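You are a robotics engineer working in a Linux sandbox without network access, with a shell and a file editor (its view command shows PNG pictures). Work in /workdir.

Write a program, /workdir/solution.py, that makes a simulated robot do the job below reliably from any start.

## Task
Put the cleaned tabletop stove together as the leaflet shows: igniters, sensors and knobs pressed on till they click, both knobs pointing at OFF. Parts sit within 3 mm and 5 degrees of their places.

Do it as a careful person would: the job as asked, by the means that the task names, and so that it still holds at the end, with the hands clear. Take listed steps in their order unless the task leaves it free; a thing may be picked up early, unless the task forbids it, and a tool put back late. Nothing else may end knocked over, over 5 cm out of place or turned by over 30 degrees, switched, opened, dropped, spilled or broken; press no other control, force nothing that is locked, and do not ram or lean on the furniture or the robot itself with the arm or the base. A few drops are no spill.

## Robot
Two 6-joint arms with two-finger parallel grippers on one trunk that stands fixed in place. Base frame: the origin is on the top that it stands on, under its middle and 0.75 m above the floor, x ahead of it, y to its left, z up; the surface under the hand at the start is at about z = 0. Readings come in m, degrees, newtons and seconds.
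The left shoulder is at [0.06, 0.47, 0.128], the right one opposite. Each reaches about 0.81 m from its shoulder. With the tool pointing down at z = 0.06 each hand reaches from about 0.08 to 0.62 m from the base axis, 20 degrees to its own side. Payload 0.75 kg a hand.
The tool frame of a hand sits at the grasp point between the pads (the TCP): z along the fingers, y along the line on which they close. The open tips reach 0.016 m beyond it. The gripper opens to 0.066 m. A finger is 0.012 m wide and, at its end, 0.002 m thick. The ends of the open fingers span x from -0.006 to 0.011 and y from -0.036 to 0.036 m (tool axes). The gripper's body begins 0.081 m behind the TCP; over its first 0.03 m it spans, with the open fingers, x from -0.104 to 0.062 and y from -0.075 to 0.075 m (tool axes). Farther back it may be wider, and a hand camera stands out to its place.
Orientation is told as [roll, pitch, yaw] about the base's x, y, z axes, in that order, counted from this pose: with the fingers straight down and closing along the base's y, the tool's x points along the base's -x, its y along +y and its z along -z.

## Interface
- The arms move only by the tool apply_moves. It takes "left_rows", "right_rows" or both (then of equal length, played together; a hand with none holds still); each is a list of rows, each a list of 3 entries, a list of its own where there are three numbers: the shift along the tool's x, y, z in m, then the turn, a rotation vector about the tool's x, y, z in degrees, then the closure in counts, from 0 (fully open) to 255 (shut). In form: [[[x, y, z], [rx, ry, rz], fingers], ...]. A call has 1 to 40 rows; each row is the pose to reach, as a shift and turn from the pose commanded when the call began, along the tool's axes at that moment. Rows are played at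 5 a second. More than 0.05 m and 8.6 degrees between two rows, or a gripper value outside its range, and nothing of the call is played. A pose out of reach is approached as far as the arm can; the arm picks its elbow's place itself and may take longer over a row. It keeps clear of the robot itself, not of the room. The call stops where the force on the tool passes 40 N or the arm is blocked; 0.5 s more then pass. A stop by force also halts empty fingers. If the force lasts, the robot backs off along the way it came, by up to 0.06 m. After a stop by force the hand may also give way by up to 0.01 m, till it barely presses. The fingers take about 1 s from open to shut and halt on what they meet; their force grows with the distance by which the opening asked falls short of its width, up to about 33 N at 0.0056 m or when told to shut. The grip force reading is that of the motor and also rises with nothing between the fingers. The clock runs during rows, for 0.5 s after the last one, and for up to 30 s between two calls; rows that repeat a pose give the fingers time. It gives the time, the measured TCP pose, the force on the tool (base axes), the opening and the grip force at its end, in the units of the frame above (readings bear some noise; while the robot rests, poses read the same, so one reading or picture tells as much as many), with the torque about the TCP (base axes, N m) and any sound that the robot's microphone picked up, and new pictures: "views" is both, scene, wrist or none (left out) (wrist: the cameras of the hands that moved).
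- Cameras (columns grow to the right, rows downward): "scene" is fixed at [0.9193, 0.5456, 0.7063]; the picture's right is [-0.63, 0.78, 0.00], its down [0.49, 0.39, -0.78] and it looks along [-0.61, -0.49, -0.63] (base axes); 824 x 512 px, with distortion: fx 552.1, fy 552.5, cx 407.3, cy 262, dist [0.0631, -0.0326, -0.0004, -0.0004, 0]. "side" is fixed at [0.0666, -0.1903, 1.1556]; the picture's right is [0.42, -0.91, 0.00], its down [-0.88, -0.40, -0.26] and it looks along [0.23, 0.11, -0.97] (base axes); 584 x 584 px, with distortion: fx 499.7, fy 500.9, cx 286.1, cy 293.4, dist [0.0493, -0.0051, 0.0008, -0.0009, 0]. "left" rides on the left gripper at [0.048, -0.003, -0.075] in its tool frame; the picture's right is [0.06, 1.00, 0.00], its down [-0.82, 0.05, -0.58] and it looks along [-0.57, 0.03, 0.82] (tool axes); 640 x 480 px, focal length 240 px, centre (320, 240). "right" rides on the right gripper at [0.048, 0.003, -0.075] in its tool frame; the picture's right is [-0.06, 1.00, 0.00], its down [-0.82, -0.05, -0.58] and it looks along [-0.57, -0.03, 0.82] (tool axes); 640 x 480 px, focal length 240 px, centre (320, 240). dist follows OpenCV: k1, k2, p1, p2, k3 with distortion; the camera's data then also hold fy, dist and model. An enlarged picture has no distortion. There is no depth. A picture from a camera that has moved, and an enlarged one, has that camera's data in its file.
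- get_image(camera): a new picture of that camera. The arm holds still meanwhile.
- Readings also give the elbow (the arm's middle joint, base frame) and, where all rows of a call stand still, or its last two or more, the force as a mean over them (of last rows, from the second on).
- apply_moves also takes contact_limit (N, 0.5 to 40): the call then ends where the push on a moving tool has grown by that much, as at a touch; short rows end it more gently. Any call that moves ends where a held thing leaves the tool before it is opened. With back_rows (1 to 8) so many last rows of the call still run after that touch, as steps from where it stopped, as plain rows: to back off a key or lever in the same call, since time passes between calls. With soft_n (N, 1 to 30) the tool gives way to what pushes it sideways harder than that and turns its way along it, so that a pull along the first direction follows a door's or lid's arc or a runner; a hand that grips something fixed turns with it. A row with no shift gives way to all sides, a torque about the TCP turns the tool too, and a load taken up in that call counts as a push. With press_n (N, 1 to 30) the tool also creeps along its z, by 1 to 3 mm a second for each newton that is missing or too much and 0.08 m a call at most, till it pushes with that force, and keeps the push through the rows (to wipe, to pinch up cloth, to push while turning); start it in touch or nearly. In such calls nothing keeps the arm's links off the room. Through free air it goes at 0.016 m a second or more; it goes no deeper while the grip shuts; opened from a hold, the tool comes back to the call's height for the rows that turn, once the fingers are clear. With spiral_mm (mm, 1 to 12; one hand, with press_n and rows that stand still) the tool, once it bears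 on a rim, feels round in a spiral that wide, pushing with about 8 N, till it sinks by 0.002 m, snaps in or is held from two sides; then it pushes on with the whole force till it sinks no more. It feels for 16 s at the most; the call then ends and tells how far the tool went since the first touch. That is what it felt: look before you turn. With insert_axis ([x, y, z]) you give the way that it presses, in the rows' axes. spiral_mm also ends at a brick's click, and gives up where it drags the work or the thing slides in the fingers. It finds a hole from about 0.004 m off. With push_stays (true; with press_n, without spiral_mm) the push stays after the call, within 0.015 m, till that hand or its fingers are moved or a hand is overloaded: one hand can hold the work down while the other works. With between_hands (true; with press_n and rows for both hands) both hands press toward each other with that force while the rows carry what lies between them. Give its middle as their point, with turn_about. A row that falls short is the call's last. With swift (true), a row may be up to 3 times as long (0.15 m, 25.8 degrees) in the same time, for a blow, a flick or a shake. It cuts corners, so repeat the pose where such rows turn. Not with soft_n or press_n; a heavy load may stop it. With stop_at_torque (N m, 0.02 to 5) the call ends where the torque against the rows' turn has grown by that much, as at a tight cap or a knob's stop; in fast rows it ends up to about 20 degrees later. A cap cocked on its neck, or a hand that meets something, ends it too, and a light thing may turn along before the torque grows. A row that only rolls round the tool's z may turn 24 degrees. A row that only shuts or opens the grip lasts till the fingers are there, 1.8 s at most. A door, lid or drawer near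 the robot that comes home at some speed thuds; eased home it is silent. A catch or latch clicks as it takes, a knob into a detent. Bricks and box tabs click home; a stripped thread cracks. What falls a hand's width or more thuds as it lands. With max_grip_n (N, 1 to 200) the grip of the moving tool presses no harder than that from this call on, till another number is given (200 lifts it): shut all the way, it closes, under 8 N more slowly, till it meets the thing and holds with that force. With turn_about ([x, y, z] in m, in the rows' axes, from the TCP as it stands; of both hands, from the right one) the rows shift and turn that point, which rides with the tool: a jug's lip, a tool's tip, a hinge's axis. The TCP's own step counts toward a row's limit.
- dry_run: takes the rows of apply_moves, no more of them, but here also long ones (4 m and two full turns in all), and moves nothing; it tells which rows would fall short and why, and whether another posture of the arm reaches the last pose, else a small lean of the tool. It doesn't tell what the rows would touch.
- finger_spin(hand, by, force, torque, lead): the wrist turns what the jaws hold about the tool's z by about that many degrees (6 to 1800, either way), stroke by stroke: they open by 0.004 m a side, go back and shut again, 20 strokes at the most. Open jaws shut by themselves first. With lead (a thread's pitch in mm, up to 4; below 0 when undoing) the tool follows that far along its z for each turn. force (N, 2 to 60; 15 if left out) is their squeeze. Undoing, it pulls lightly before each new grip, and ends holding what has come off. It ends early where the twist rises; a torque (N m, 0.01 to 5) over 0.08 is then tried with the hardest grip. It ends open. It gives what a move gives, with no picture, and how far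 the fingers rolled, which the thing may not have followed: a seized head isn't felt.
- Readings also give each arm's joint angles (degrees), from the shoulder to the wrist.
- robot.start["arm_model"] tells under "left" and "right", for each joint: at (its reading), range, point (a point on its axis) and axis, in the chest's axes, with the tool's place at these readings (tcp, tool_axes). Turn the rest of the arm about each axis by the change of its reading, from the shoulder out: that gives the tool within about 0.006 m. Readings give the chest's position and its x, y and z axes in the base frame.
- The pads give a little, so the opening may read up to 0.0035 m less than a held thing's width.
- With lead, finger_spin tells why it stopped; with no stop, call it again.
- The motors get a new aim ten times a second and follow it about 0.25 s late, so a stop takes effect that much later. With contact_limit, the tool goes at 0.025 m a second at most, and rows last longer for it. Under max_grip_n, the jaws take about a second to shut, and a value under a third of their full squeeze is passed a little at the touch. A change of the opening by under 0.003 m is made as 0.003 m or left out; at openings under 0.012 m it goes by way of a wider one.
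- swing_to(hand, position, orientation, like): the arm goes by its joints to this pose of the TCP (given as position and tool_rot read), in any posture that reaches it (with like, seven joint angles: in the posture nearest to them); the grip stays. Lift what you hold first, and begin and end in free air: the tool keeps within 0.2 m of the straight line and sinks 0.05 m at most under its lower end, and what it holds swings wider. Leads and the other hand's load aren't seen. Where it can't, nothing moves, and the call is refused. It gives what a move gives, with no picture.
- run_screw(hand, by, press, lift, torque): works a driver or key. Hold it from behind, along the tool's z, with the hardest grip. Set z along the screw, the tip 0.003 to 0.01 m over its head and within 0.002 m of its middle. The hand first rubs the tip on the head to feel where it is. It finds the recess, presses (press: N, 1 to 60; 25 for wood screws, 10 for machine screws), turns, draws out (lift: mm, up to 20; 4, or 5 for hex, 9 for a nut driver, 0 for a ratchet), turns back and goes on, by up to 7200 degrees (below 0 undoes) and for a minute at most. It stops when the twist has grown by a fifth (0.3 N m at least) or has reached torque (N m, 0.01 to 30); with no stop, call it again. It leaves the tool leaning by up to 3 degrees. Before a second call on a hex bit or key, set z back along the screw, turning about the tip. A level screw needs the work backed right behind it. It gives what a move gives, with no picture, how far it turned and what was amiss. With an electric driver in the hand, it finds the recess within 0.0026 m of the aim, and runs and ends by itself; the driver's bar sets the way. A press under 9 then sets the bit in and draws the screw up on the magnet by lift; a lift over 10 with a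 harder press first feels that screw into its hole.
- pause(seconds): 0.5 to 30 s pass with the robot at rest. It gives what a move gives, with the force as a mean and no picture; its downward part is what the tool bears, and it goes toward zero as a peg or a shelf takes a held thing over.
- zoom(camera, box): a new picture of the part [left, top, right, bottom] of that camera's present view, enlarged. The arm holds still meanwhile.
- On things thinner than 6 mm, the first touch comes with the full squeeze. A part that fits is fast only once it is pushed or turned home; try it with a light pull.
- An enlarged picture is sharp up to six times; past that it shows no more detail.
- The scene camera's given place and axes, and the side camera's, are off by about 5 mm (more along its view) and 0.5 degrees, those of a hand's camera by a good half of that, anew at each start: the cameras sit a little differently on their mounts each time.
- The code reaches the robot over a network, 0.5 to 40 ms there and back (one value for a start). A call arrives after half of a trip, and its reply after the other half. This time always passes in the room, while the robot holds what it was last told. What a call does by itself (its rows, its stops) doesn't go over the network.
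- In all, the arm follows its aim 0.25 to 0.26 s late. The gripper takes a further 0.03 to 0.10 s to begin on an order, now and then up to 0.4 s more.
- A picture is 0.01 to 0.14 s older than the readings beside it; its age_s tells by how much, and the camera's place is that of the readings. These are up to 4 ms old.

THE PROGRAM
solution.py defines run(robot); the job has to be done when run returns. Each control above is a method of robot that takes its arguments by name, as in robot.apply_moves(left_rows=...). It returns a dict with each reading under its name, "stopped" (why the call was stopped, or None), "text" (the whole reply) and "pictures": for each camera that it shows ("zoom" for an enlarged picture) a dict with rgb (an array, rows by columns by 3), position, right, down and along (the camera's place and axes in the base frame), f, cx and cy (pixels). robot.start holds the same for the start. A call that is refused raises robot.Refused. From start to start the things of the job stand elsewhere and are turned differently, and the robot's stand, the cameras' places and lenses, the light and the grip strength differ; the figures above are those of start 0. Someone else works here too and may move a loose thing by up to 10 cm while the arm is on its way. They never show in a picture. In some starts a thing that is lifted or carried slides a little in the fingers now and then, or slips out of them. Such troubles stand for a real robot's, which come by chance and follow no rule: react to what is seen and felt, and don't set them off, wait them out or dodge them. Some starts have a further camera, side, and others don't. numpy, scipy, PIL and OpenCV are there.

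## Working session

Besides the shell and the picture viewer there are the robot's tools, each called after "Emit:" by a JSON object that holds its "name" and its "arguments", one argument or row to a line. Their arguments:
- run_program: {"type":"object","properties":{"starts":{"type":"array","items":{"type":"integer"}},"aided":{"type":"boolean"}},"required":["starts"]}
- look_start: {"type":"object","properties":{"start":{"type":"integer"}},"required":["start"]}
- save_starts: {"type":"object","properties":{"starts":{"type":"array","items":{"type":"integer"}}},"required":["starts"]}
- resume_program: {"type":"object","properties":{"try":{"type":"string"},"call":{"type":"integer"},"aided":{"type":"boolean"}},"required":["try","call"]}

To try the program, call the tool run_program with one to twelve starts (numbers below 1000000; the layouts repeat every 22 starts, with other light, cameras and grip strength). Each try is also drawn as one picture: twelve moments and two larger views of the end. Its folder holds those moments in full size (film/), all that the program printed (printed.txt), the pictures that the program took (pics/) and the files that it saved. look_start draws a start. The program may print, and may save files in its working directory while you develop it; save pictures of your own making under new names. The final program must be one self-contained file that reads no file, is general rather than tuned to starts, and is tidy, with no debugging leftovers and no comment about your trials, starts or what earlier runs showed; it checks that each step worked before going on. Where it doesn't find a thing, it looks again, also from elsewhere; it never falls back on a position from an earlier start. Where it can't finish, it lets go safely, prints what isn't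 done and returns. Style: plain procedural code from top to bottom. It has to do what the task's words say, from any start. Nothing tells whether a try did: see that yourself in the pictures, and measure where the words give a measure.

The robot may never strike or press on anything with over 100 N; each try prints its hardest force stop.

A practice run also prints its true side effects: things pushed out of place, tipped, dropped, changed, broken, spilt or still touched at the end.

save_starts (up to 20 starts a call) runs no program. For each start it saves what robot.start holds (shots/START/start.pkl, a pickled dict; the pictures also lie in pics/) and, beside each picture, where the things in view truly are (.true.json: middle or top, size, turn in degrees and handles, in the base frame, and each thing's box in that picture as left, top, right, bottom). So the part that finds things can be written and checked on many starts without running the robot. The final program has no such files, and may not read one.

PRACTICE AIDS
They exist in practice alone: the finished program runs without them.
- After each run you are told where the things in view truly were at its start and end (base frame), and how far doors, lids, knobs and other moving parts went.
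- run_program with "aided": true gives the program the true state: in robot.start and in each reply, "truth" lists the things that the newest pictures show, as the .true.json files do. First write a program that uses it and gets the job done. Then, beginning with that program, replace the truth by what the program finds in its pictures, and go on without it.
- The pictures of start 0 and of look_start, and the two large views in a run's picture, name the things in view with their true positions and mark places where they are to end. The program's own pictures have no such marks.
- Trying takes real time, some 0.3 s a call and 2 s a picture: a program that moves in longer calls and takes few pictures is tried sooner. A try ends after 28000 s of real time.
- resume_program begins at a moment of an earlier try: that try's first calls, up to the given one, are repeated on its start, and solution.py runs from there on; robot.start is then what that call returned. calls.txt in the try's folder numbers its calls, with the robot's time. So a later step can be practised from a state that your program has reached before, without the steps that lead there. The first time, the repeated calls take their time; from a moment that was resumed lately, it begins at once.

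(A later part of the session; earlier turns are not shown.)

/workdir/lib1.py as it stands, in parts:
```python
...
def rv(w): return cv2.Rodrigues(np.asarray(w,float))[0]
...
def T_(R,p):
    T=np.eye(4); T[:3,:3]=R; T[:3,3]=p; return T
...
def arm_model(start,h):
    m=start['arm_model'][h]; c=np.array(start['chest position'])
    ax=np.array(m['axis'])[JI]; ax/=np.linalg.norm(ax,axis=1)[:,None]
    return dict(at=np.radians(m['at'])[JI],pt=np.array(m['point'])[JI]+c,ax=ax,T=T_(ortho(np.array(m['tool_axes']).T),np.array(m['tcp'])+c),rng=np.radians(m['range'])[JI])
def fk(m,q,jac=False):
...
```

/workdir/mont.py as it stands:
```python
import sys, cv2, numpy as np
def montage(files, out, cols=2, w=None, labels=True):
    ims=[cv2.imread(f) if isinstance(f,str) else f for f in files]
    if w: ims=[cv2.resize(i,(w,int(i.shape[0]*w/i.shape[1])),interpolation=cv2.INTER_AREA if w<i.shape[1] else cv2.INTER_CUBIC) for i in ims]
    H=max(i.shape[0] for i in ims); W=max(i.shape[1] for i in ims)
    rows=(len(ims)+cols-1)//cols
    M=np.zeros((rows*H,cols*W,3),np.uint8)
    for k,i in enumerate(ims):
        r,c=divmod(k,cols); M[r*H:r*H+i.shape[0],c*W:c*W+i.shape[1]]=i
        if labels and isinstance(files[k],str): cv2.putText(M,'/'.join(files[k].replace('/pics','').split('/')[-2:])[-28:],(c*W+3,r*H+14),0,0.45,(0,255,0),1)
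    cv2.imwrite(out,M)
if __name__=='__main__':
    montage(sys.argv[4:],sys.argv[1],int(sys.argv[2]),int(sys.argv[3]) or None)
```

View /workdir/tmp/a.png

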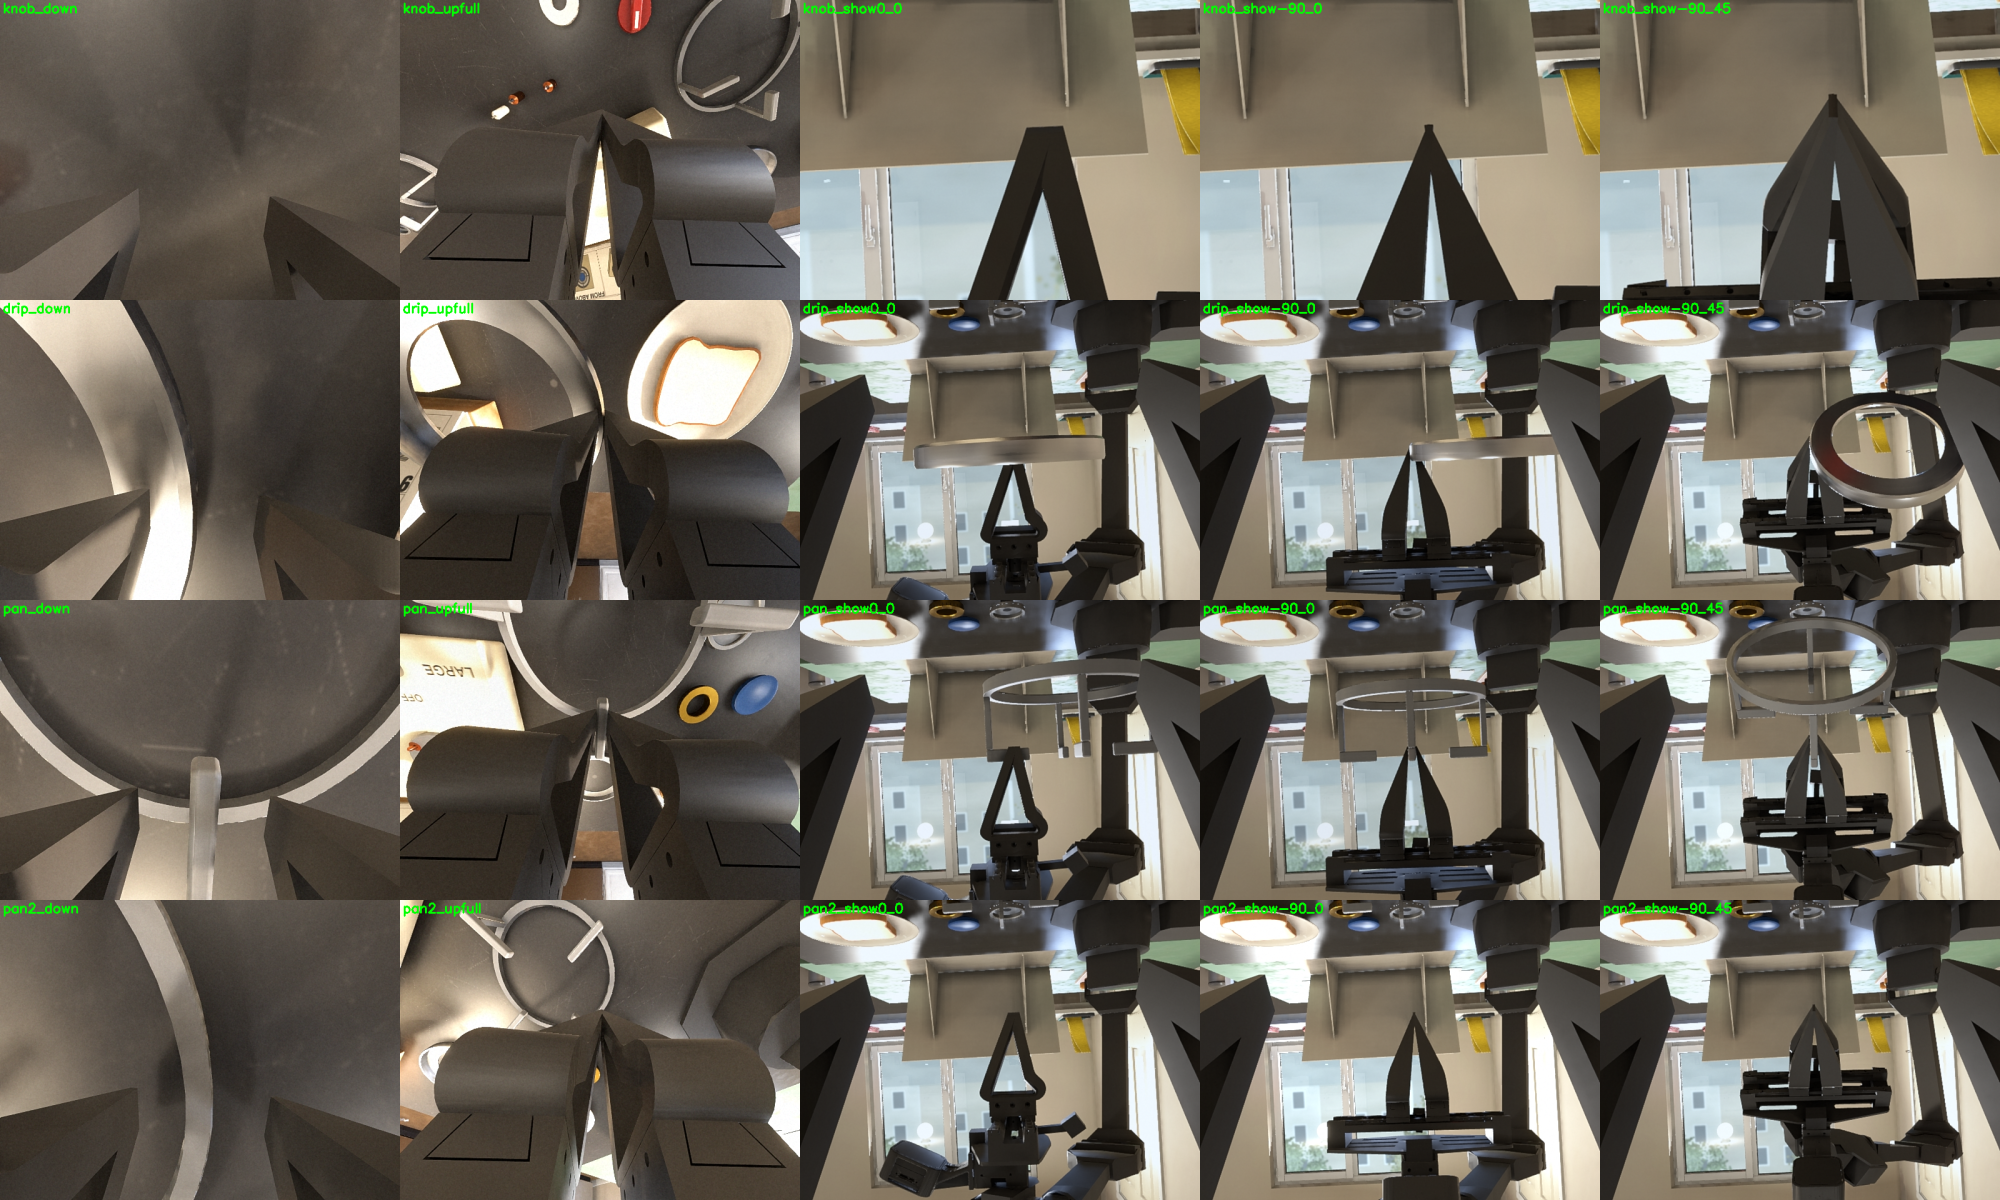

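```bash
cd /workdir; python3 - <<'EOF'
from lib1 import *
D=pickle.load(open('runs/012_start0/log.pkl','rb'))
u=np.array([.6,-.8,0]); v=np.array([.8,.6,0]); w=np.array([0,0,1.]); A=np.array([u,v,w])
B=np.array([.06+.6*.52,.47-.8*.52,.14])
m_=arm_model(D['start'],'left')
for m in D['moves']:
    if 'd' in m and not m['tag'].endswith('up'):
        p=np.array(m['r']['left_position'])-B; c=fk(m_,m['qc'])[:3,3]-B
        print('%-5s'%m['tag'],'cmd',np.round(A@c*1e3).astype(int),'got',np.round(A@p*1e3,1),'dq',np.round(np.degrees(m['q']-m['qc']),2))
EOF
```

```text
      cmd [ 0  0 30] got [ 2.4  0.2 57.8] dq [ 0.1  -3.8   1.35 -0.32 -2.85  0.08]
      cmd [0 0 0] got [ 7.6  0.3 30.4] dq [ 0.13 -2.99 -0.5  -0.42 -2.11  0.04]
tan   cmd [0 1 0] got [ 6.9  0.3 28. ] dq [ 0.23 -3.03  0.02 -0.41 -2.39  0.04]
tan   cmd [0 2 0] got [ 6.7  1.  27.5] dq [ 0.26 -3.08  0.2  -0.38 -2.52 -0.12]
tan   cmd [0 3 0] got [ 6.6  0.9 27.1] dq [ 0.37 -3.13  0.35 -0.38 -2.63 -0.01]
tan   cmd [0 4 0] got [ 6.6  1.6 26.7] dq [ 0.41 -3.05  0.28 -0.38 -2.54  0.03]
tan   cmd [0 5 0] got [ 6.6  2.1 25.8] dq [ 0.46 -3.06  0.48 -0.37 -2.72  0.08]
tan   cmd [0 6 0] got [ 6.7  3.  25.8] dq [ 0.48 -3.02  0.41 -0.36 -2.69  0.1 ]
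tan   cmd [0 7 0] got [ 6.5  4.8 25.9] dq [ 0.38 -3.09  0.51 -0.35 -2.72  0.1 ]
tan   cmd [0 8 0] got [ 6.6  5.4 25.9] dq [ 0.42 -2.96  0.29 -0.35 -2.53  0.14]
tan   cmd [0 7 0] got [ 6.6  5.4 25.9] dq [ 0.31 -2.96  0.29 -0.35 -2.53  0.03]
tan   cmd [0 6 0] got [ 6.6  5.4 25.8] dq [ 0.2  -2.96  0.3  -0.35 -2.55 -0.08]
tan   cmd [0 5 0] got [ 6.6  5.4 25.7] dq [ 0.09 -2.96  0.32 -0.35 -2.57 -0.19]
tan   cmd [0 4 0] got [ 6.5  4.3 25.3] dq [ 0.11 -2.99  0.46 -0.35 -2.67 -0.27]
tan   cmd [0 3 0] got [ 6.7  3.1 25.1] dq [ 0.13 -2.93  0.39 -0.36 -2.66 -0.25]
tan   cmd [0 2 0] got [ 6.7  1.7 25.1] dq [ 0.13 -2.94  0.4  -0.27 -2.66 -0.25]
tan   cmd [0 1 0] got [ 6.7  1.6 25.1] dq [ 0.04 -2.93  0.39 -0.28 -2.66 -0.24]
tan   cmd [0 0 0] got [ 6.7  1.6 25. ] dq [-0.07 -2.93  0.41 -0.27 -2.68 -0.46]
tan   cmd [ 0 -1  0] got [ 6.3 -0.7 25.7] dq [ 0.08 -2.93  0.27 -0.3  -2.44 -0.3 ]
tan   cmd [ 0 -2  0] got [ 6.3 -0.8 25.8] dq [-0.02 -3.04  0.44 -0.31 -2.6  -0.3 ]
tan   cmd [ 0 -3  0] got [ 6.3 -2.2 25.8] dq [ 0.03 -3.02  0.41 -0.32 -2.59 -0.25]
tan   cmd [ 0 -4  0] got [ 6.4 -3.5 25.7] dq [ 0.07 -3.01  0.41 -0.33 -2.6  -0.22]
tan   cmd [ 0 -5  0] got [ 6.5 -4.8 25.9] dq [ 0.1  -2.96  0.29 -0.35 -2.52 -0.19]
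tan   cmd [ 0 -6  0] got [ 6.5 -5.  25.9] dq [ 0.01 -2.97  0.31 -0.35 -2.53 -0.27]
tan   cmd [ 0 -7  0] got [ 6.5 -6.7 25.5] dq [ 0.1  -2.99  0.41 -0.37 -2.62 -0.19]
tan   cmd [ 0 -8  0] got [ 6.4 -6.9 25.4] dq [ 0.01 -2.91  0.29 -0.37 -2.47 -0.27]
      cmd [ 0  0 30] got [ 3.7 -1.8 53.8] dq [ 0.31 -3.17  1.03 -0.31 -2.76 -0.01]
      cmd [0 0 0] got [ 5.8 -2.  24.2] dq [ 0.33 -3.    0.66 -0.32 -2.66  0.05]
rad   cmd [1 0 0] got [ 5.8 -2.  24.2] dq [ 0.33 -3.27  1.13 -0.32 -2.86  0.05]
rad   cmd [2 0 0] got [ 6.1 -2.  24.6] dq [ 0.34 -3.44  1.35 -0.32 -2.92  0.05]
rad   cmd [3 0 0] got [ 8.1 -1.9 25.4] dq [ 0.33 -3.47  1.28 -0.32 -3.11  0.04]
rad   cmd [4 0 0] got [ 9.  -1.9 25.9] dq [ 0.32 -3.49  1.24 -0.32 -3.05  0.03]
rad   cmd [5 0 0] got [10.2 -2.1 26. ] dq [ 0.35 -3.45  1.15 -0.32 -3.01  0.06]
rad   cmd [6 0 0] got [10.9 -1.9 25.9] dq [ 0.33 -3.52  1.31 -0.32 -3.09  0.04]
rad   cmd [7 0 0] got [11.9 -1.9 26.6] dq [ 0.33 -3.52  1.18 -0.32 -2.97  0.04]
rad   cmd [8 0 0] got [13.4 -1.9 26.2] dq [ 0.33 -3.29  0.88 -0.32 -2.79  0.03]
rad   cmd [7 0 0] got [13.6 -1.9 26.2] dq [ 0.32 -2.96  0.3  -0.32 -2.54  0.03]
rad   cmd [6 0 0] got [13.5 -1.9 26.2] dq [ 0.32 -2.7  -0.16 -0.32 -2.34  0.02]
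rad   cmd [5 0 0] got [12.6 -1.7 24.6] dq [ 0.3  -2.5  -0.22 -0.31 -2.28  0.01]
rad   cmd [4 0 0] got [12.  -1.7 21.4] dq [ 0.3  -2.16 -0.22 -0.31 -2.32  0.01]
rad   cmd [3 0 0] got [11.3 -1.8 20. ] dq [ 0.31 -1.9  -0.41 -0.31 -2.19  0.02]
rad   cmd [2 0 0] got [10.6 -1.9 17.4] dq [ 0.33 -1.66 -0.35 -0.31 -2.29  0.04]
rad   cmd [1 0 0] got [ 9.2 -1.6 13. ] dq [ 0.29 -1.43  0.07 -0.31 -2.54  0.01]
rad   cmd [0 0 0] got [ 8.5 -1.6 11.7] dq [ 0.29 -1.24 -0.01 -0.31 -2.55  0.01]
rad   cmd [-1  0  0] got [ 7.8 -1.8 12.7] dq [ 0.32 -1.27 -0.16 -0.31 -2.48  0.03]
rad   cmd [-2  0  0] got [ 6.4 -1.8 13.1] dq [ 0.31 -1.27 -0.24 -0.31 -2.29  0.03]
rad   cmd [-3  0  0] got [ 5.4 -1.8 13.2] dq [ 0.31 -1.36 -0.1  -0.31 -2.44  0.03]
rad   cmd [-4  0  0] got [ 4.3 -1.6 13.1] dq [ 0.29 -1.39 -0.04 -0.31 -2.47  0.01]
rad   cmd [-5  0  0] got [ 3.4 -1.6 13.1] dq [ 0.29 -1.35 -0.1  -0.31 -2.44  0.01]
rad   cmd [-6  0  0] got [ 2.1 -1.4 13.6] dq [ 0.27 -1.45 -0.04 -0.31 -2.41 -0.01]
rad   cmd [-7  0  0] got [ 1.9 -1.4 13.7] dq [ 0.28 -1.23 -0.43 -0.31 -2.24 -0.  ]
rad   cmd [-8  0  0] got [ 0.4 -1.6 13.3] dq [ 0.29 -1.35 -0.15 -0.31 -2.39  0.01]
      cmd [ 0  0 30] got [ 3.7 -1.5 56. ] dq [ 0.29 -3.49  1.16 -0.32 -2.98  0.07]
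      cmd [0 0 0] got [ 7.4 -1.5 28.9] dq [ 0.28 -3.08 -0.07 -0.31 -2.46 -0.  ]
z     cmd [0 0 1] got [ 6.6 -1.7 27.4] dq [ 0.3  -3.02  0.3  -0.32 -2.58  0.02]
z     cmd [0 0 2] got [ 6.4 -1.7 27. ] dq [ 0.3  -3.08  0.67 -0.31 -2.89  0.01]
z     cmd [0 0 3] got [ 6.  -1.7 26.9] dq [ 0.31 -3.01  0.75 -0.31 -2.84  0.02]
z     cmd [0 0 4] got [ 6.  -1.7 27. ] dq [ 0.31 -3.01  0.92 -0.31 -3.01  0.02]
z     cmd [0 0 5] got [ 5.1 -1.4 27.4] dq [ 0.27 -3.07  1.12 -0.31 -2.95 -0.02]
z     cmd [0 0 6] got [ 5.2 -1.6 28.3] dq [ 0.3  -3.13  1.24 -0.31 -3.11  0.01]
z     cmd [0 0 7] got [ 5.9 -1.7 31.1] dq [ 0.3  -2.89  0.5  -0.31 -2.61  0.01]
z     cmd [0 0 8] got [ 5.5 -1.7 32.2] dq [ 0.31 -3.09  0.82 -0.31 -2.83  0.01]
z     cmd [0 0 7] got [ 5.5 -1.7 32.3] dq [ 0.31 -3.08  0.6  -0.31 -2.62  0.01]
z     cmd [0 0 6] got [ 5.6 -1.7 32.2] dq [ 0.3  -3.04  0.36 -0.31 -2.42  0.01]
z     cmd [0 0 5] got [ 5.7 -1.7 32.1] dq [ 0.3  -3.    0.12 -0.31 -2.22  0.01]
z     cmd [0 0 4] got [ 6.4 -1.7 32.1] dq [ 0.3  -3.01 -0.04 -0.31 -2.24  0.01]
z     cmd [0 0 3] got [ 6.7 -1.6 30.7] dq [ 0.3  -3.05  0.11 -0.31 -2.46  0.01]
z     cmd [0 0 2] got [ 6.8 -1.6 30.5] dq [ 0.29 -3.02 -0.11 -0.31 -2.28  0.  ]
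z     cmd [0 0 1] got [ 7.  -1.6 29.4] dq [ 0.3  -2.97 -0.16 -0.31 -2.27  0.01]
z     cmd [0 0 0] got [ 7.2 -1.7 29. ] dq [ 0.3  -3.01 -0.2  -0.32 -2.29  0.01]
z     cmd [ 0  0 -1] got [ 7.3 -1.7 27.9] dq [ 0.31 -3.01 -0.19 -0.32 -2.3   0.02]
z     cmd [ 0  0 -2] got [ 6.6 -1.6 24. ] dq [ 0.29 -2.97  0.29 -0.31 -2.52  0.  ]
z     cmd [ 0  0 -3] got [ 6.2 -1.5 22.9] dq [ 0.29 -2.99  0.33 -0.31 -2.44  0.  ]
z     cmd [ 0  0 -4] got [ 7.1 -1.7 22.6] dq [ 0.3  -2.95  0.14 -0.32 -2.49  0.02]
z     cmd [ 0  0 -5] got [ 6.9 -1.6 21.5] dq [ 0.29 -3.    0.25 -0.31 -2.55  0.01]
z     cmd [ 0  0 -6] got [ 7.1 -1.6 20.7] dq [ 0.29 -2.98  0.17 -0.31 -2.49  0.01]
z     cmd [ 0  0 -7] got [ 7.2 -1.6 20. ] dq [ 0.29 -2.97  0.1  -0.31 -2.43  0.02]
z     cmd [ 0  0 -8] got [ 7.2 -1.6 19.9] dq [ 0.29 -2.98 -0.06 -0.31 -2.26  0.02]
dtan  cmd [0 0 0] got [ 5.9 -1.9 24.5] dq [ 0.33 -3.05  0.7  -0.32 -2.75  0.05]
dtan  cmd [0 0 0] got [ 6.7 -1.7 26.1] dq [ 0.3  -2.91  0.15 -0.31 -2.45  0.02]
dtan  cmd [0 1 0] got [ 6.4 -0.4 25.2] dq [ 0.27 -2.91  0.33 -0.29 -2.52 -0.12]
dtan  cmd [0 2 0] got [ 6.9 -0.4 27.4] dq [ 0.38 -2.84 -0.2  -0.29 -2.16 -0.01]
dtan  cmd [0 3 0] got [ 7.3  0.3 27.6] dq [ 0.41 -2.92 -0.09 -0.28 -2.39  0.02]
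dtan  cmd [0 3 0] got [ 7.5  0.3 26.7] dq [ 0.41 -2.9   0.04 -0.28 -2.54  0.02]
dtan  cmd [0 2 0] got [ 7.3  0.7 26.3] dq [ 0.25 -2.86  0.05 -0.28 -2.49 -0.13]
dtan  cmd [0 1 0] got [ 6.4  0.2 23.7] dq [ 0.2  -2.84  0.49 -0.3  -2.65 -0.09]
dtan  cmd [0 0 0] got [ 6.5 -0.8 24.2] dq [ 0.2  -2.89  0.48 -0.31 -2.69 -0.08]
dtan  cmd [ 0 -1  0] got [ 7.3 -1.  27.5] dq [ 0.11 -2.93 -0.06 -0.3  -2.41 -0.28]
dtan  cmd [ 0 -2  0] got [ 7.9 -1.5 28.9] dq [ 0.06 -2.85 -0.46 -0.31 -2.19 -0.22]
dtan  cmd [ 0 -2  0] got [ 7.5 -3.  27.7] dq [ 0.23 -2.87 -0.2  -0.32 -2.33 -0.16]
drad  cmd [0 0 0] got [ 6.6 -1.6 24.7] dq [ 0.29 -2.87  0.36 -0.31 -2.59  0.  ]
drad  cmd [0 0 0] got [ 5.6 -1.6 22.9] dq [ 0.29 -2.88  0.69 -0.31 -2.62  0.  ]
drad  cmd [1 0 0] got [ 7.4 -1.3 26.7] dq [ 0.26 -3.08  0.36 -0.31 -2.57 -0.03]
drad  cmd [2 0 0] got [ 8.1 -0.8 28.9] dq [ 0.2  -3.32  0.36 -0.3  -2.54 -0.18]
drad  cmd [3 0 0] got [10.1 -1.2 28.3] dq [ 0.25 -3.06  0.05 -0.31 -2.49 -0.04]
drad  cmd [3 0 0] got [ 9.7 -1.2 28.2] dq [ 0.24 -3.07  0.07 -0.31 -2.4  -0.05]
drad  cmd [2 0 0] got [ 9.1 -1.3 26.5] dq [ 0.26 -2.8  -0.08 -0.3  -2.32 -0.13]
drad  cmd [1 0 0] got [ 8.3 -1.6 23.8] dq [ 0.29 -2.6   0.06 -0.3  -2.47 -0.1 ]
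drad  cmd [0 0 0] got [ 7.2 -1.4 21.4] dq [ 0.27 -2.27 -0.06 -0.3  -2.27 -0.12]
drad  cmd [-1  0  0] got [ 6.9 -1.8 20.3] dq [ 0.31 -2.1  -0.16 -0.31 -2.35 -0.07]
drad  cmd [-2  0  0] got [ 5.6 -1.7 18.5] dq [ 0.3  -1.91 -0.15 -0.31 -2.24  0.02]
drad  cmd [-2  0  0] got [ 5.6 -1.3 18.1] dq [ 0.26 -1.91 -0.07 -0.31 -2.31 -0.02]
```

```bash
cd /workdir; python3 - <<'EOF'
from lib1 import *
for s in (0,7):
    st=pickle.load(open(f'shots/{s}/start.pkl','rb'))
    print(s,st['left_position'],st['right_position'],st['chest position'],st['chest axes'])
    for h in('left','right'):
        m=arm_model(st,h)
        # points & axes at q=0
        T=np.eye(4); 
        A=[];Pp=[]
        for j in range(6):
            A.append(T[:3,:3]@m['ax'][j]); Pp.append(T[:3,:3]@m['pt'][j]+T[:3,3])
            R=rv(m['ax'][j]*(0-m['at'][j])); T=T@T_(R,m['pt'][j]-R@m['pt'][j])
        if s==0 or h=='left': print(h,np.c_[np.array(Pp),np.array(A),np.degrees(m['rng'])],(T@m['T'])[:3],sep='\n')
print([list(np.round(pickle.load(open(f'shots/{s}/start.pkl','rb'))['left_position'],2)) for s in range(0,20,3)])
# stiffness
X=[];Y=[]
for run,n in (('006_start0',70),('007_start0',59),('005_start0',60)):
    try: D=pickle.load(open(f'runs/{run}/log.pkl','rb'))
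    except Exception: continue
    for mv in D['moves'][:n]:
        if mv['r']['stopped']: break
        h=mv['h']; m=arm_model(D['start'],h); T,J=fk(m,mv['q'],True)
        X.append(mv['q']-mv['qc']); Y.append(J.T@np.r_[mv['r'][h+'_contact_force'],mv['r'][h+'_torque']])
X=np.array(X);Y=np.array(Y)
for j in range(6):
    k=np.polyfit(X[:,j],Y[:,j],1); print(j,k,np.std(Y[:,j]-np.polyval(k,X[:,j])),np.std(Y[:,j]))
EOF
python3 mont.py tmp/a.png 4 500 shots/{1,2,3,4,5,6,8,9,10,12,14,17}/pics/000_scene.png
```

```text
0 [0.3368, 0.1044, 0.2368] [0.3546, -0.22, 0.2377] [0.0002, 0.0001, 0.1281] [[1.0, -0.0004, 0.0], [0.0004, 1.0, 0.0], [0.0, 0.0, 1.0]]
left
[[   0.0602    0.4701    0.0801    0.        0.       -1.     -175.      175.    ]
 [   0.0602    0.4701    0.1281    0.0001    1.        0.     -104.       70.    ]
 [   0.1197    0.4701    0.4281    0.0001    1.        0.        2.      178.    ]
 [   0.1197    0.4701    0.6281    0.        0.       -1.     -175.      175.    ]
 [   0.1198    0.47      0.7281    0.        1.        0.     -105.      126.    ]
 [   0.1197    0.4701    0.8328    0.        0.       -1.     -175.      175.    ]]
[[ 1.      0.0009 -0.0008  0.1197]
 [-0.0009  1.     -0.0001  0.4701]
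 [ 0.0008  0.0001  1.      0.9278]]
right
[[   0.0602   -0.4699    0.0801    0.        0.        1.     -175.      175.    ]
 [   0.0602   -0.4699    0.1281    0.0001    1.        0.     -104.       70.    ]
 [   0.1198   -0.4699    0.4281    0.0001    1.        0.        2.      178.    ]
 [   0.1197   -0.4699    0.6281   -0.0001    0.        1.     -175.      175.    ]
 [   0.1197   -0.4699    0.7281    0.0002    1.       -0.     -105.      126.    ]
 [   0.1198   -0.4699    0.8328   -0.0001    0.0001    1.     -175.      175.    ]]
[[ 1.     -0.0006 -0.0009  0.1197]
 [ 0.0006  1.      0.     -0.4699]
 [ 0.0009 -0.      1.      0.9279]]
7 [0.3422, 0.0846, 0.2365] [0.3354, -0.249, 0.2594] [0.0, -0.0001, 0.1281] [[1.0, -0.0004, 0.0], [0.0004, 1.0, 0.0], [0.0, 0.0, 1.0]]
left
[[   0.06      0.4699    0.0801    0.        0.       -1.     -175.      175.    ]
 [   0.06      0.4699    0.1281    0.0001    1.        0.     -104.       70.    ]
 [   0.1195    0.4699    0.4281    0.0001    1.       -0.        2.      178.    ]
 [   0.1194    0.4699    0.6282   -0.        0.       -1.     -175.      175.    ]
 [   0.1195    0.4699    0.7282    0.0001    1.       -0.0001 -105.      126.    ]
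 [   0.1195    0.4699    0.8329   -0.        0.       -1.     -175.      175.    ]]
[[ 1.      0.0007 -0.0008  0.1194]
 [-0.0007  1.      0.      0.4699]
 [ 0.0008 -0.      1.      0.9279]]
[[np.float64(0.34), np.float64(0.1), np.float64(0.24)], [np.float64(0.29), np.float64(0.0), np.float64(0.24)], [np.float64(0.35), np.float64(0.04), np.float64(0.24)], [np.float64(0.4), np.float64(0.47), np.float64(0.2)], [np.float64(0.4), np.float64(0.47), np.float64(0.23)], [np.float64(0.28), np.float64(0.07), np.float64(0.27)], [np.float64(0.3), np.float64(0.47), np.float64(0.32)]]
0 [-0.6401 -0.0269] 0.30060701330139955 0.3007644001333948
1 [24.6614 -1.5476] 2.9696625001462484 3.1285811337536686
2 [ 1.884 -0.343] 1.5421537894858501 1.5454051347405227
3 [-0.1431 -0.0208] 0.1258634051100482 0.12589035618827696
4 [3.9351 0.23  ] 0.9798596704877843 0.9866968633409293
5 [ 0.1866 -0.0021] 0.021341484111862374 0.021665758950372017
```

View /workdir/tmp/a.png

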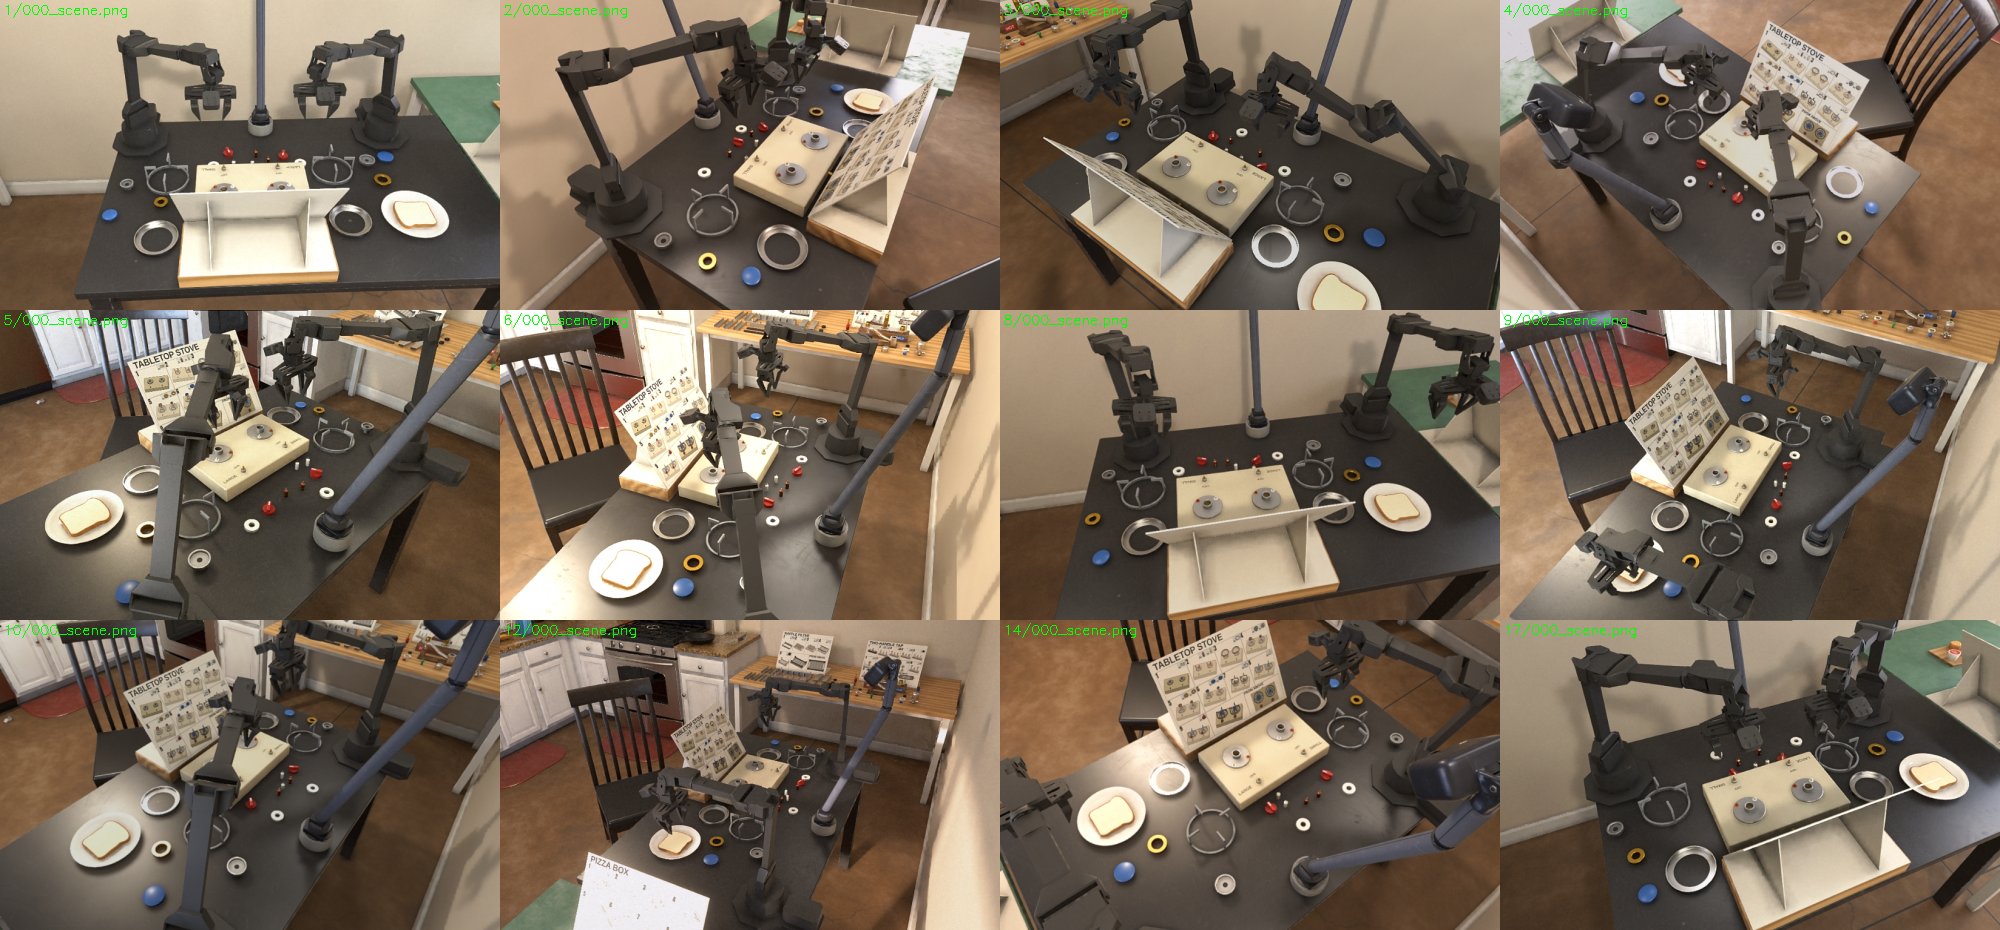

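```bash
cd /workdir; cat > lagfit.py <<'EOF'
from lib1 import *
import re
rows=[]
for run in ('004_start0','005_start0','006_start0','011_start0','012_start0'):
    try: D=pickle.load(open(f'runs/{run}/log.pkl','rb'))
    except Exception as e: continue
    prev={}; ok={}
    for mv in D.get('moves',[]):
        h=mv['h']
        if mv['tag']=='swing': ok[h]=True
        if mv['r']['stopped'] or mv['tag'].startswith('push'): ok={}
        if ok.get(h) and h in prev and mv['tag']!='swing' and abs(mv['r'][h+'_contact_force'][2])<5.5: rows.append((mv['q'],mv['q']-prev[h],mv['q']-mv['qc']))
        prev[h]=mv['q']
q,d,e=[np.degrees(np.array(x)) for x in zip(*rows)]
print(len(q))
s2=np.sin(np.radians(q[:,1]+q[:,2])); s1=np.sin(np.radians(q[:,1]+11.2)); r=.3058*s1+.3*s2
for j in range(6):
    for sg in (1,-1):
        k=d[:,j]*sg>(1 if j in(1,2,4) else .8)
        A=np.c_[np.ones(k.sum()),(r if j==1 else s2)[k]] if j in(1,2) else np.ones((k.sum(),1))
        c=np.linalg.lstsq(A,e[k,j],rcond=None)[0]; res=e[k,j]-A@c
        print(j,sg,k.sum(),c,'sd',res.std().round(2),'pct',np.percentile(e[k,j],[10,50,90]).round(2))
EOF
python3 lagfit.py; python3 - <<'EOF'
import sys; sys.path.insert(0,'/workdir')
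from lib1 import *
D=pickle.load(open('/workdir/runs/006_start0/log.pkl','rb'))
m=arm_model(D['start'],'left')
for mv in D['moves']:
    if mv['tag'].startswith('push'):
        T,J=fk(m,mv['q'],True); print(mv['tag'],np.degrees(mv['q']-mv['qc']).round(2),(J.T@np.r_[mv['r']['left_contact_force'],mv['r']['left_torque']]).round(2),mv['r']['left_contact_force'],mv['r']['left_position'])
EOF
```

```text
97
0 1 19 [-0.0965] sd 0.17 pct [-0.36 -0.09  0.1 ]
0 -1 14 [0.1406] sd 0.12 pct [0.   0.15 0.31]
1 1 41 [-0.1307  0.8859] sd 0.3 pct [-0.1   0.29  0.6 ]
1 -1 24 [-0.6399  5.1566] sd 0.45 pct [0.26 1.53 1.9 ]
2 1 39 [-0.6815  0.8439] sd 0.35 pct [-0.19 -0.01  0.56]
2 -1 28 [-5.0543  6.1841] sd 0.48 pct [0.31 1.1  1.4 ]
3 1 14 [-0.4769] sd 0.16 pct [-0.64 -0.49 -0.25]
3 -1 12 [0.0813] sd 0.12 pct [-0.08  0.09  0.23]
4 1 25 [-0.2328] sd 0.43 pct [-0.67 -0.28  0.35]
4 -1 42 [0.1992] sd 0.36 pct [-0.33  0.26  0.65]
5 1 21 [-0.2256] sd 0.24 pct [-0.52 -0.24  0.02]
5 -1 25 [0.2367] sd 0.17 pct [0.   0.23 0.42]
push3 [-0.23  1.01 -0.47 -0.09  0.74 -0.03] [-0.18 -3.29 -2.25 -0.08 -0.12 -0.  ] [1.2, -0.9, 7.0] [0.3601, 0.0976, 0.0738]
push6 [-0.22  0.69 -0.53 -0.1   0.92 -0.01] [-0.44 -4.17 -2.51 -0.18  0.11  0.  ] [1.0, 0.2, 9.0] [0.36, 0.0976, 0.0738]
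push9 [-0.22  0.36 -0.57 -0.12  1.1  -0.01] [-0.45 -5.58 -2.34 -0.18  0.97 -0.04] [-1.3, 3.2, 12.6] [0.36, 0.0977, 0.0738]
push12 [-0.25 -0.06 -0.47 -0.04  1.11 -0.07] [-0.86 -6.34 -3.04 -0.37  0.81 -0.02] [0.0, 2.9, 14.2] [0.3599, 0.0978, 0.0738]
push15 [-0.24 -0.39 -0.53 -0.05  1.29 -0.16] [-0.35 -7.76 -3.25 -0.16  1.32  0.  ] [-2.4, 4.1, 17.5] [0.3599, 0.0978, 0.0738]
push18 [-0.23 -0.67 -0.68 -0.05  1.63 -0.16] [-0.73 -8.73 -2.69 -0.32  2.26 -0.04] [-4.4, 8.0, 20.2] [0.3598, 0.0978, 0.0739]
push21 [-0.23 -1.15 -0.48 -0.08  1.51 -0.14] [ -0.4  -10.55  -4.02  -0.2    2.09  -0.01] [-4.4, 6.8, 24.0] [0.3598, 0.0979, 0.0739]
push24 [-0.21 -1.5  -0.51 -0.09  1.68 -0.13] [ -0.4  -12.48  -3.9   -0.22   3.13  -0.01] [-7.4, 10.5, 28.8] [0.3597, 0.0979, 0.0739]
push27 [-0.22 -1.79 -0.63 -0.1   1.99 -0.14] [ -0.32 -14.37  -4.88  -0.16   3.26   0.  ] [-7.9, 10.8, 32.9] [0.3597, 0.098, 0.0739]
```

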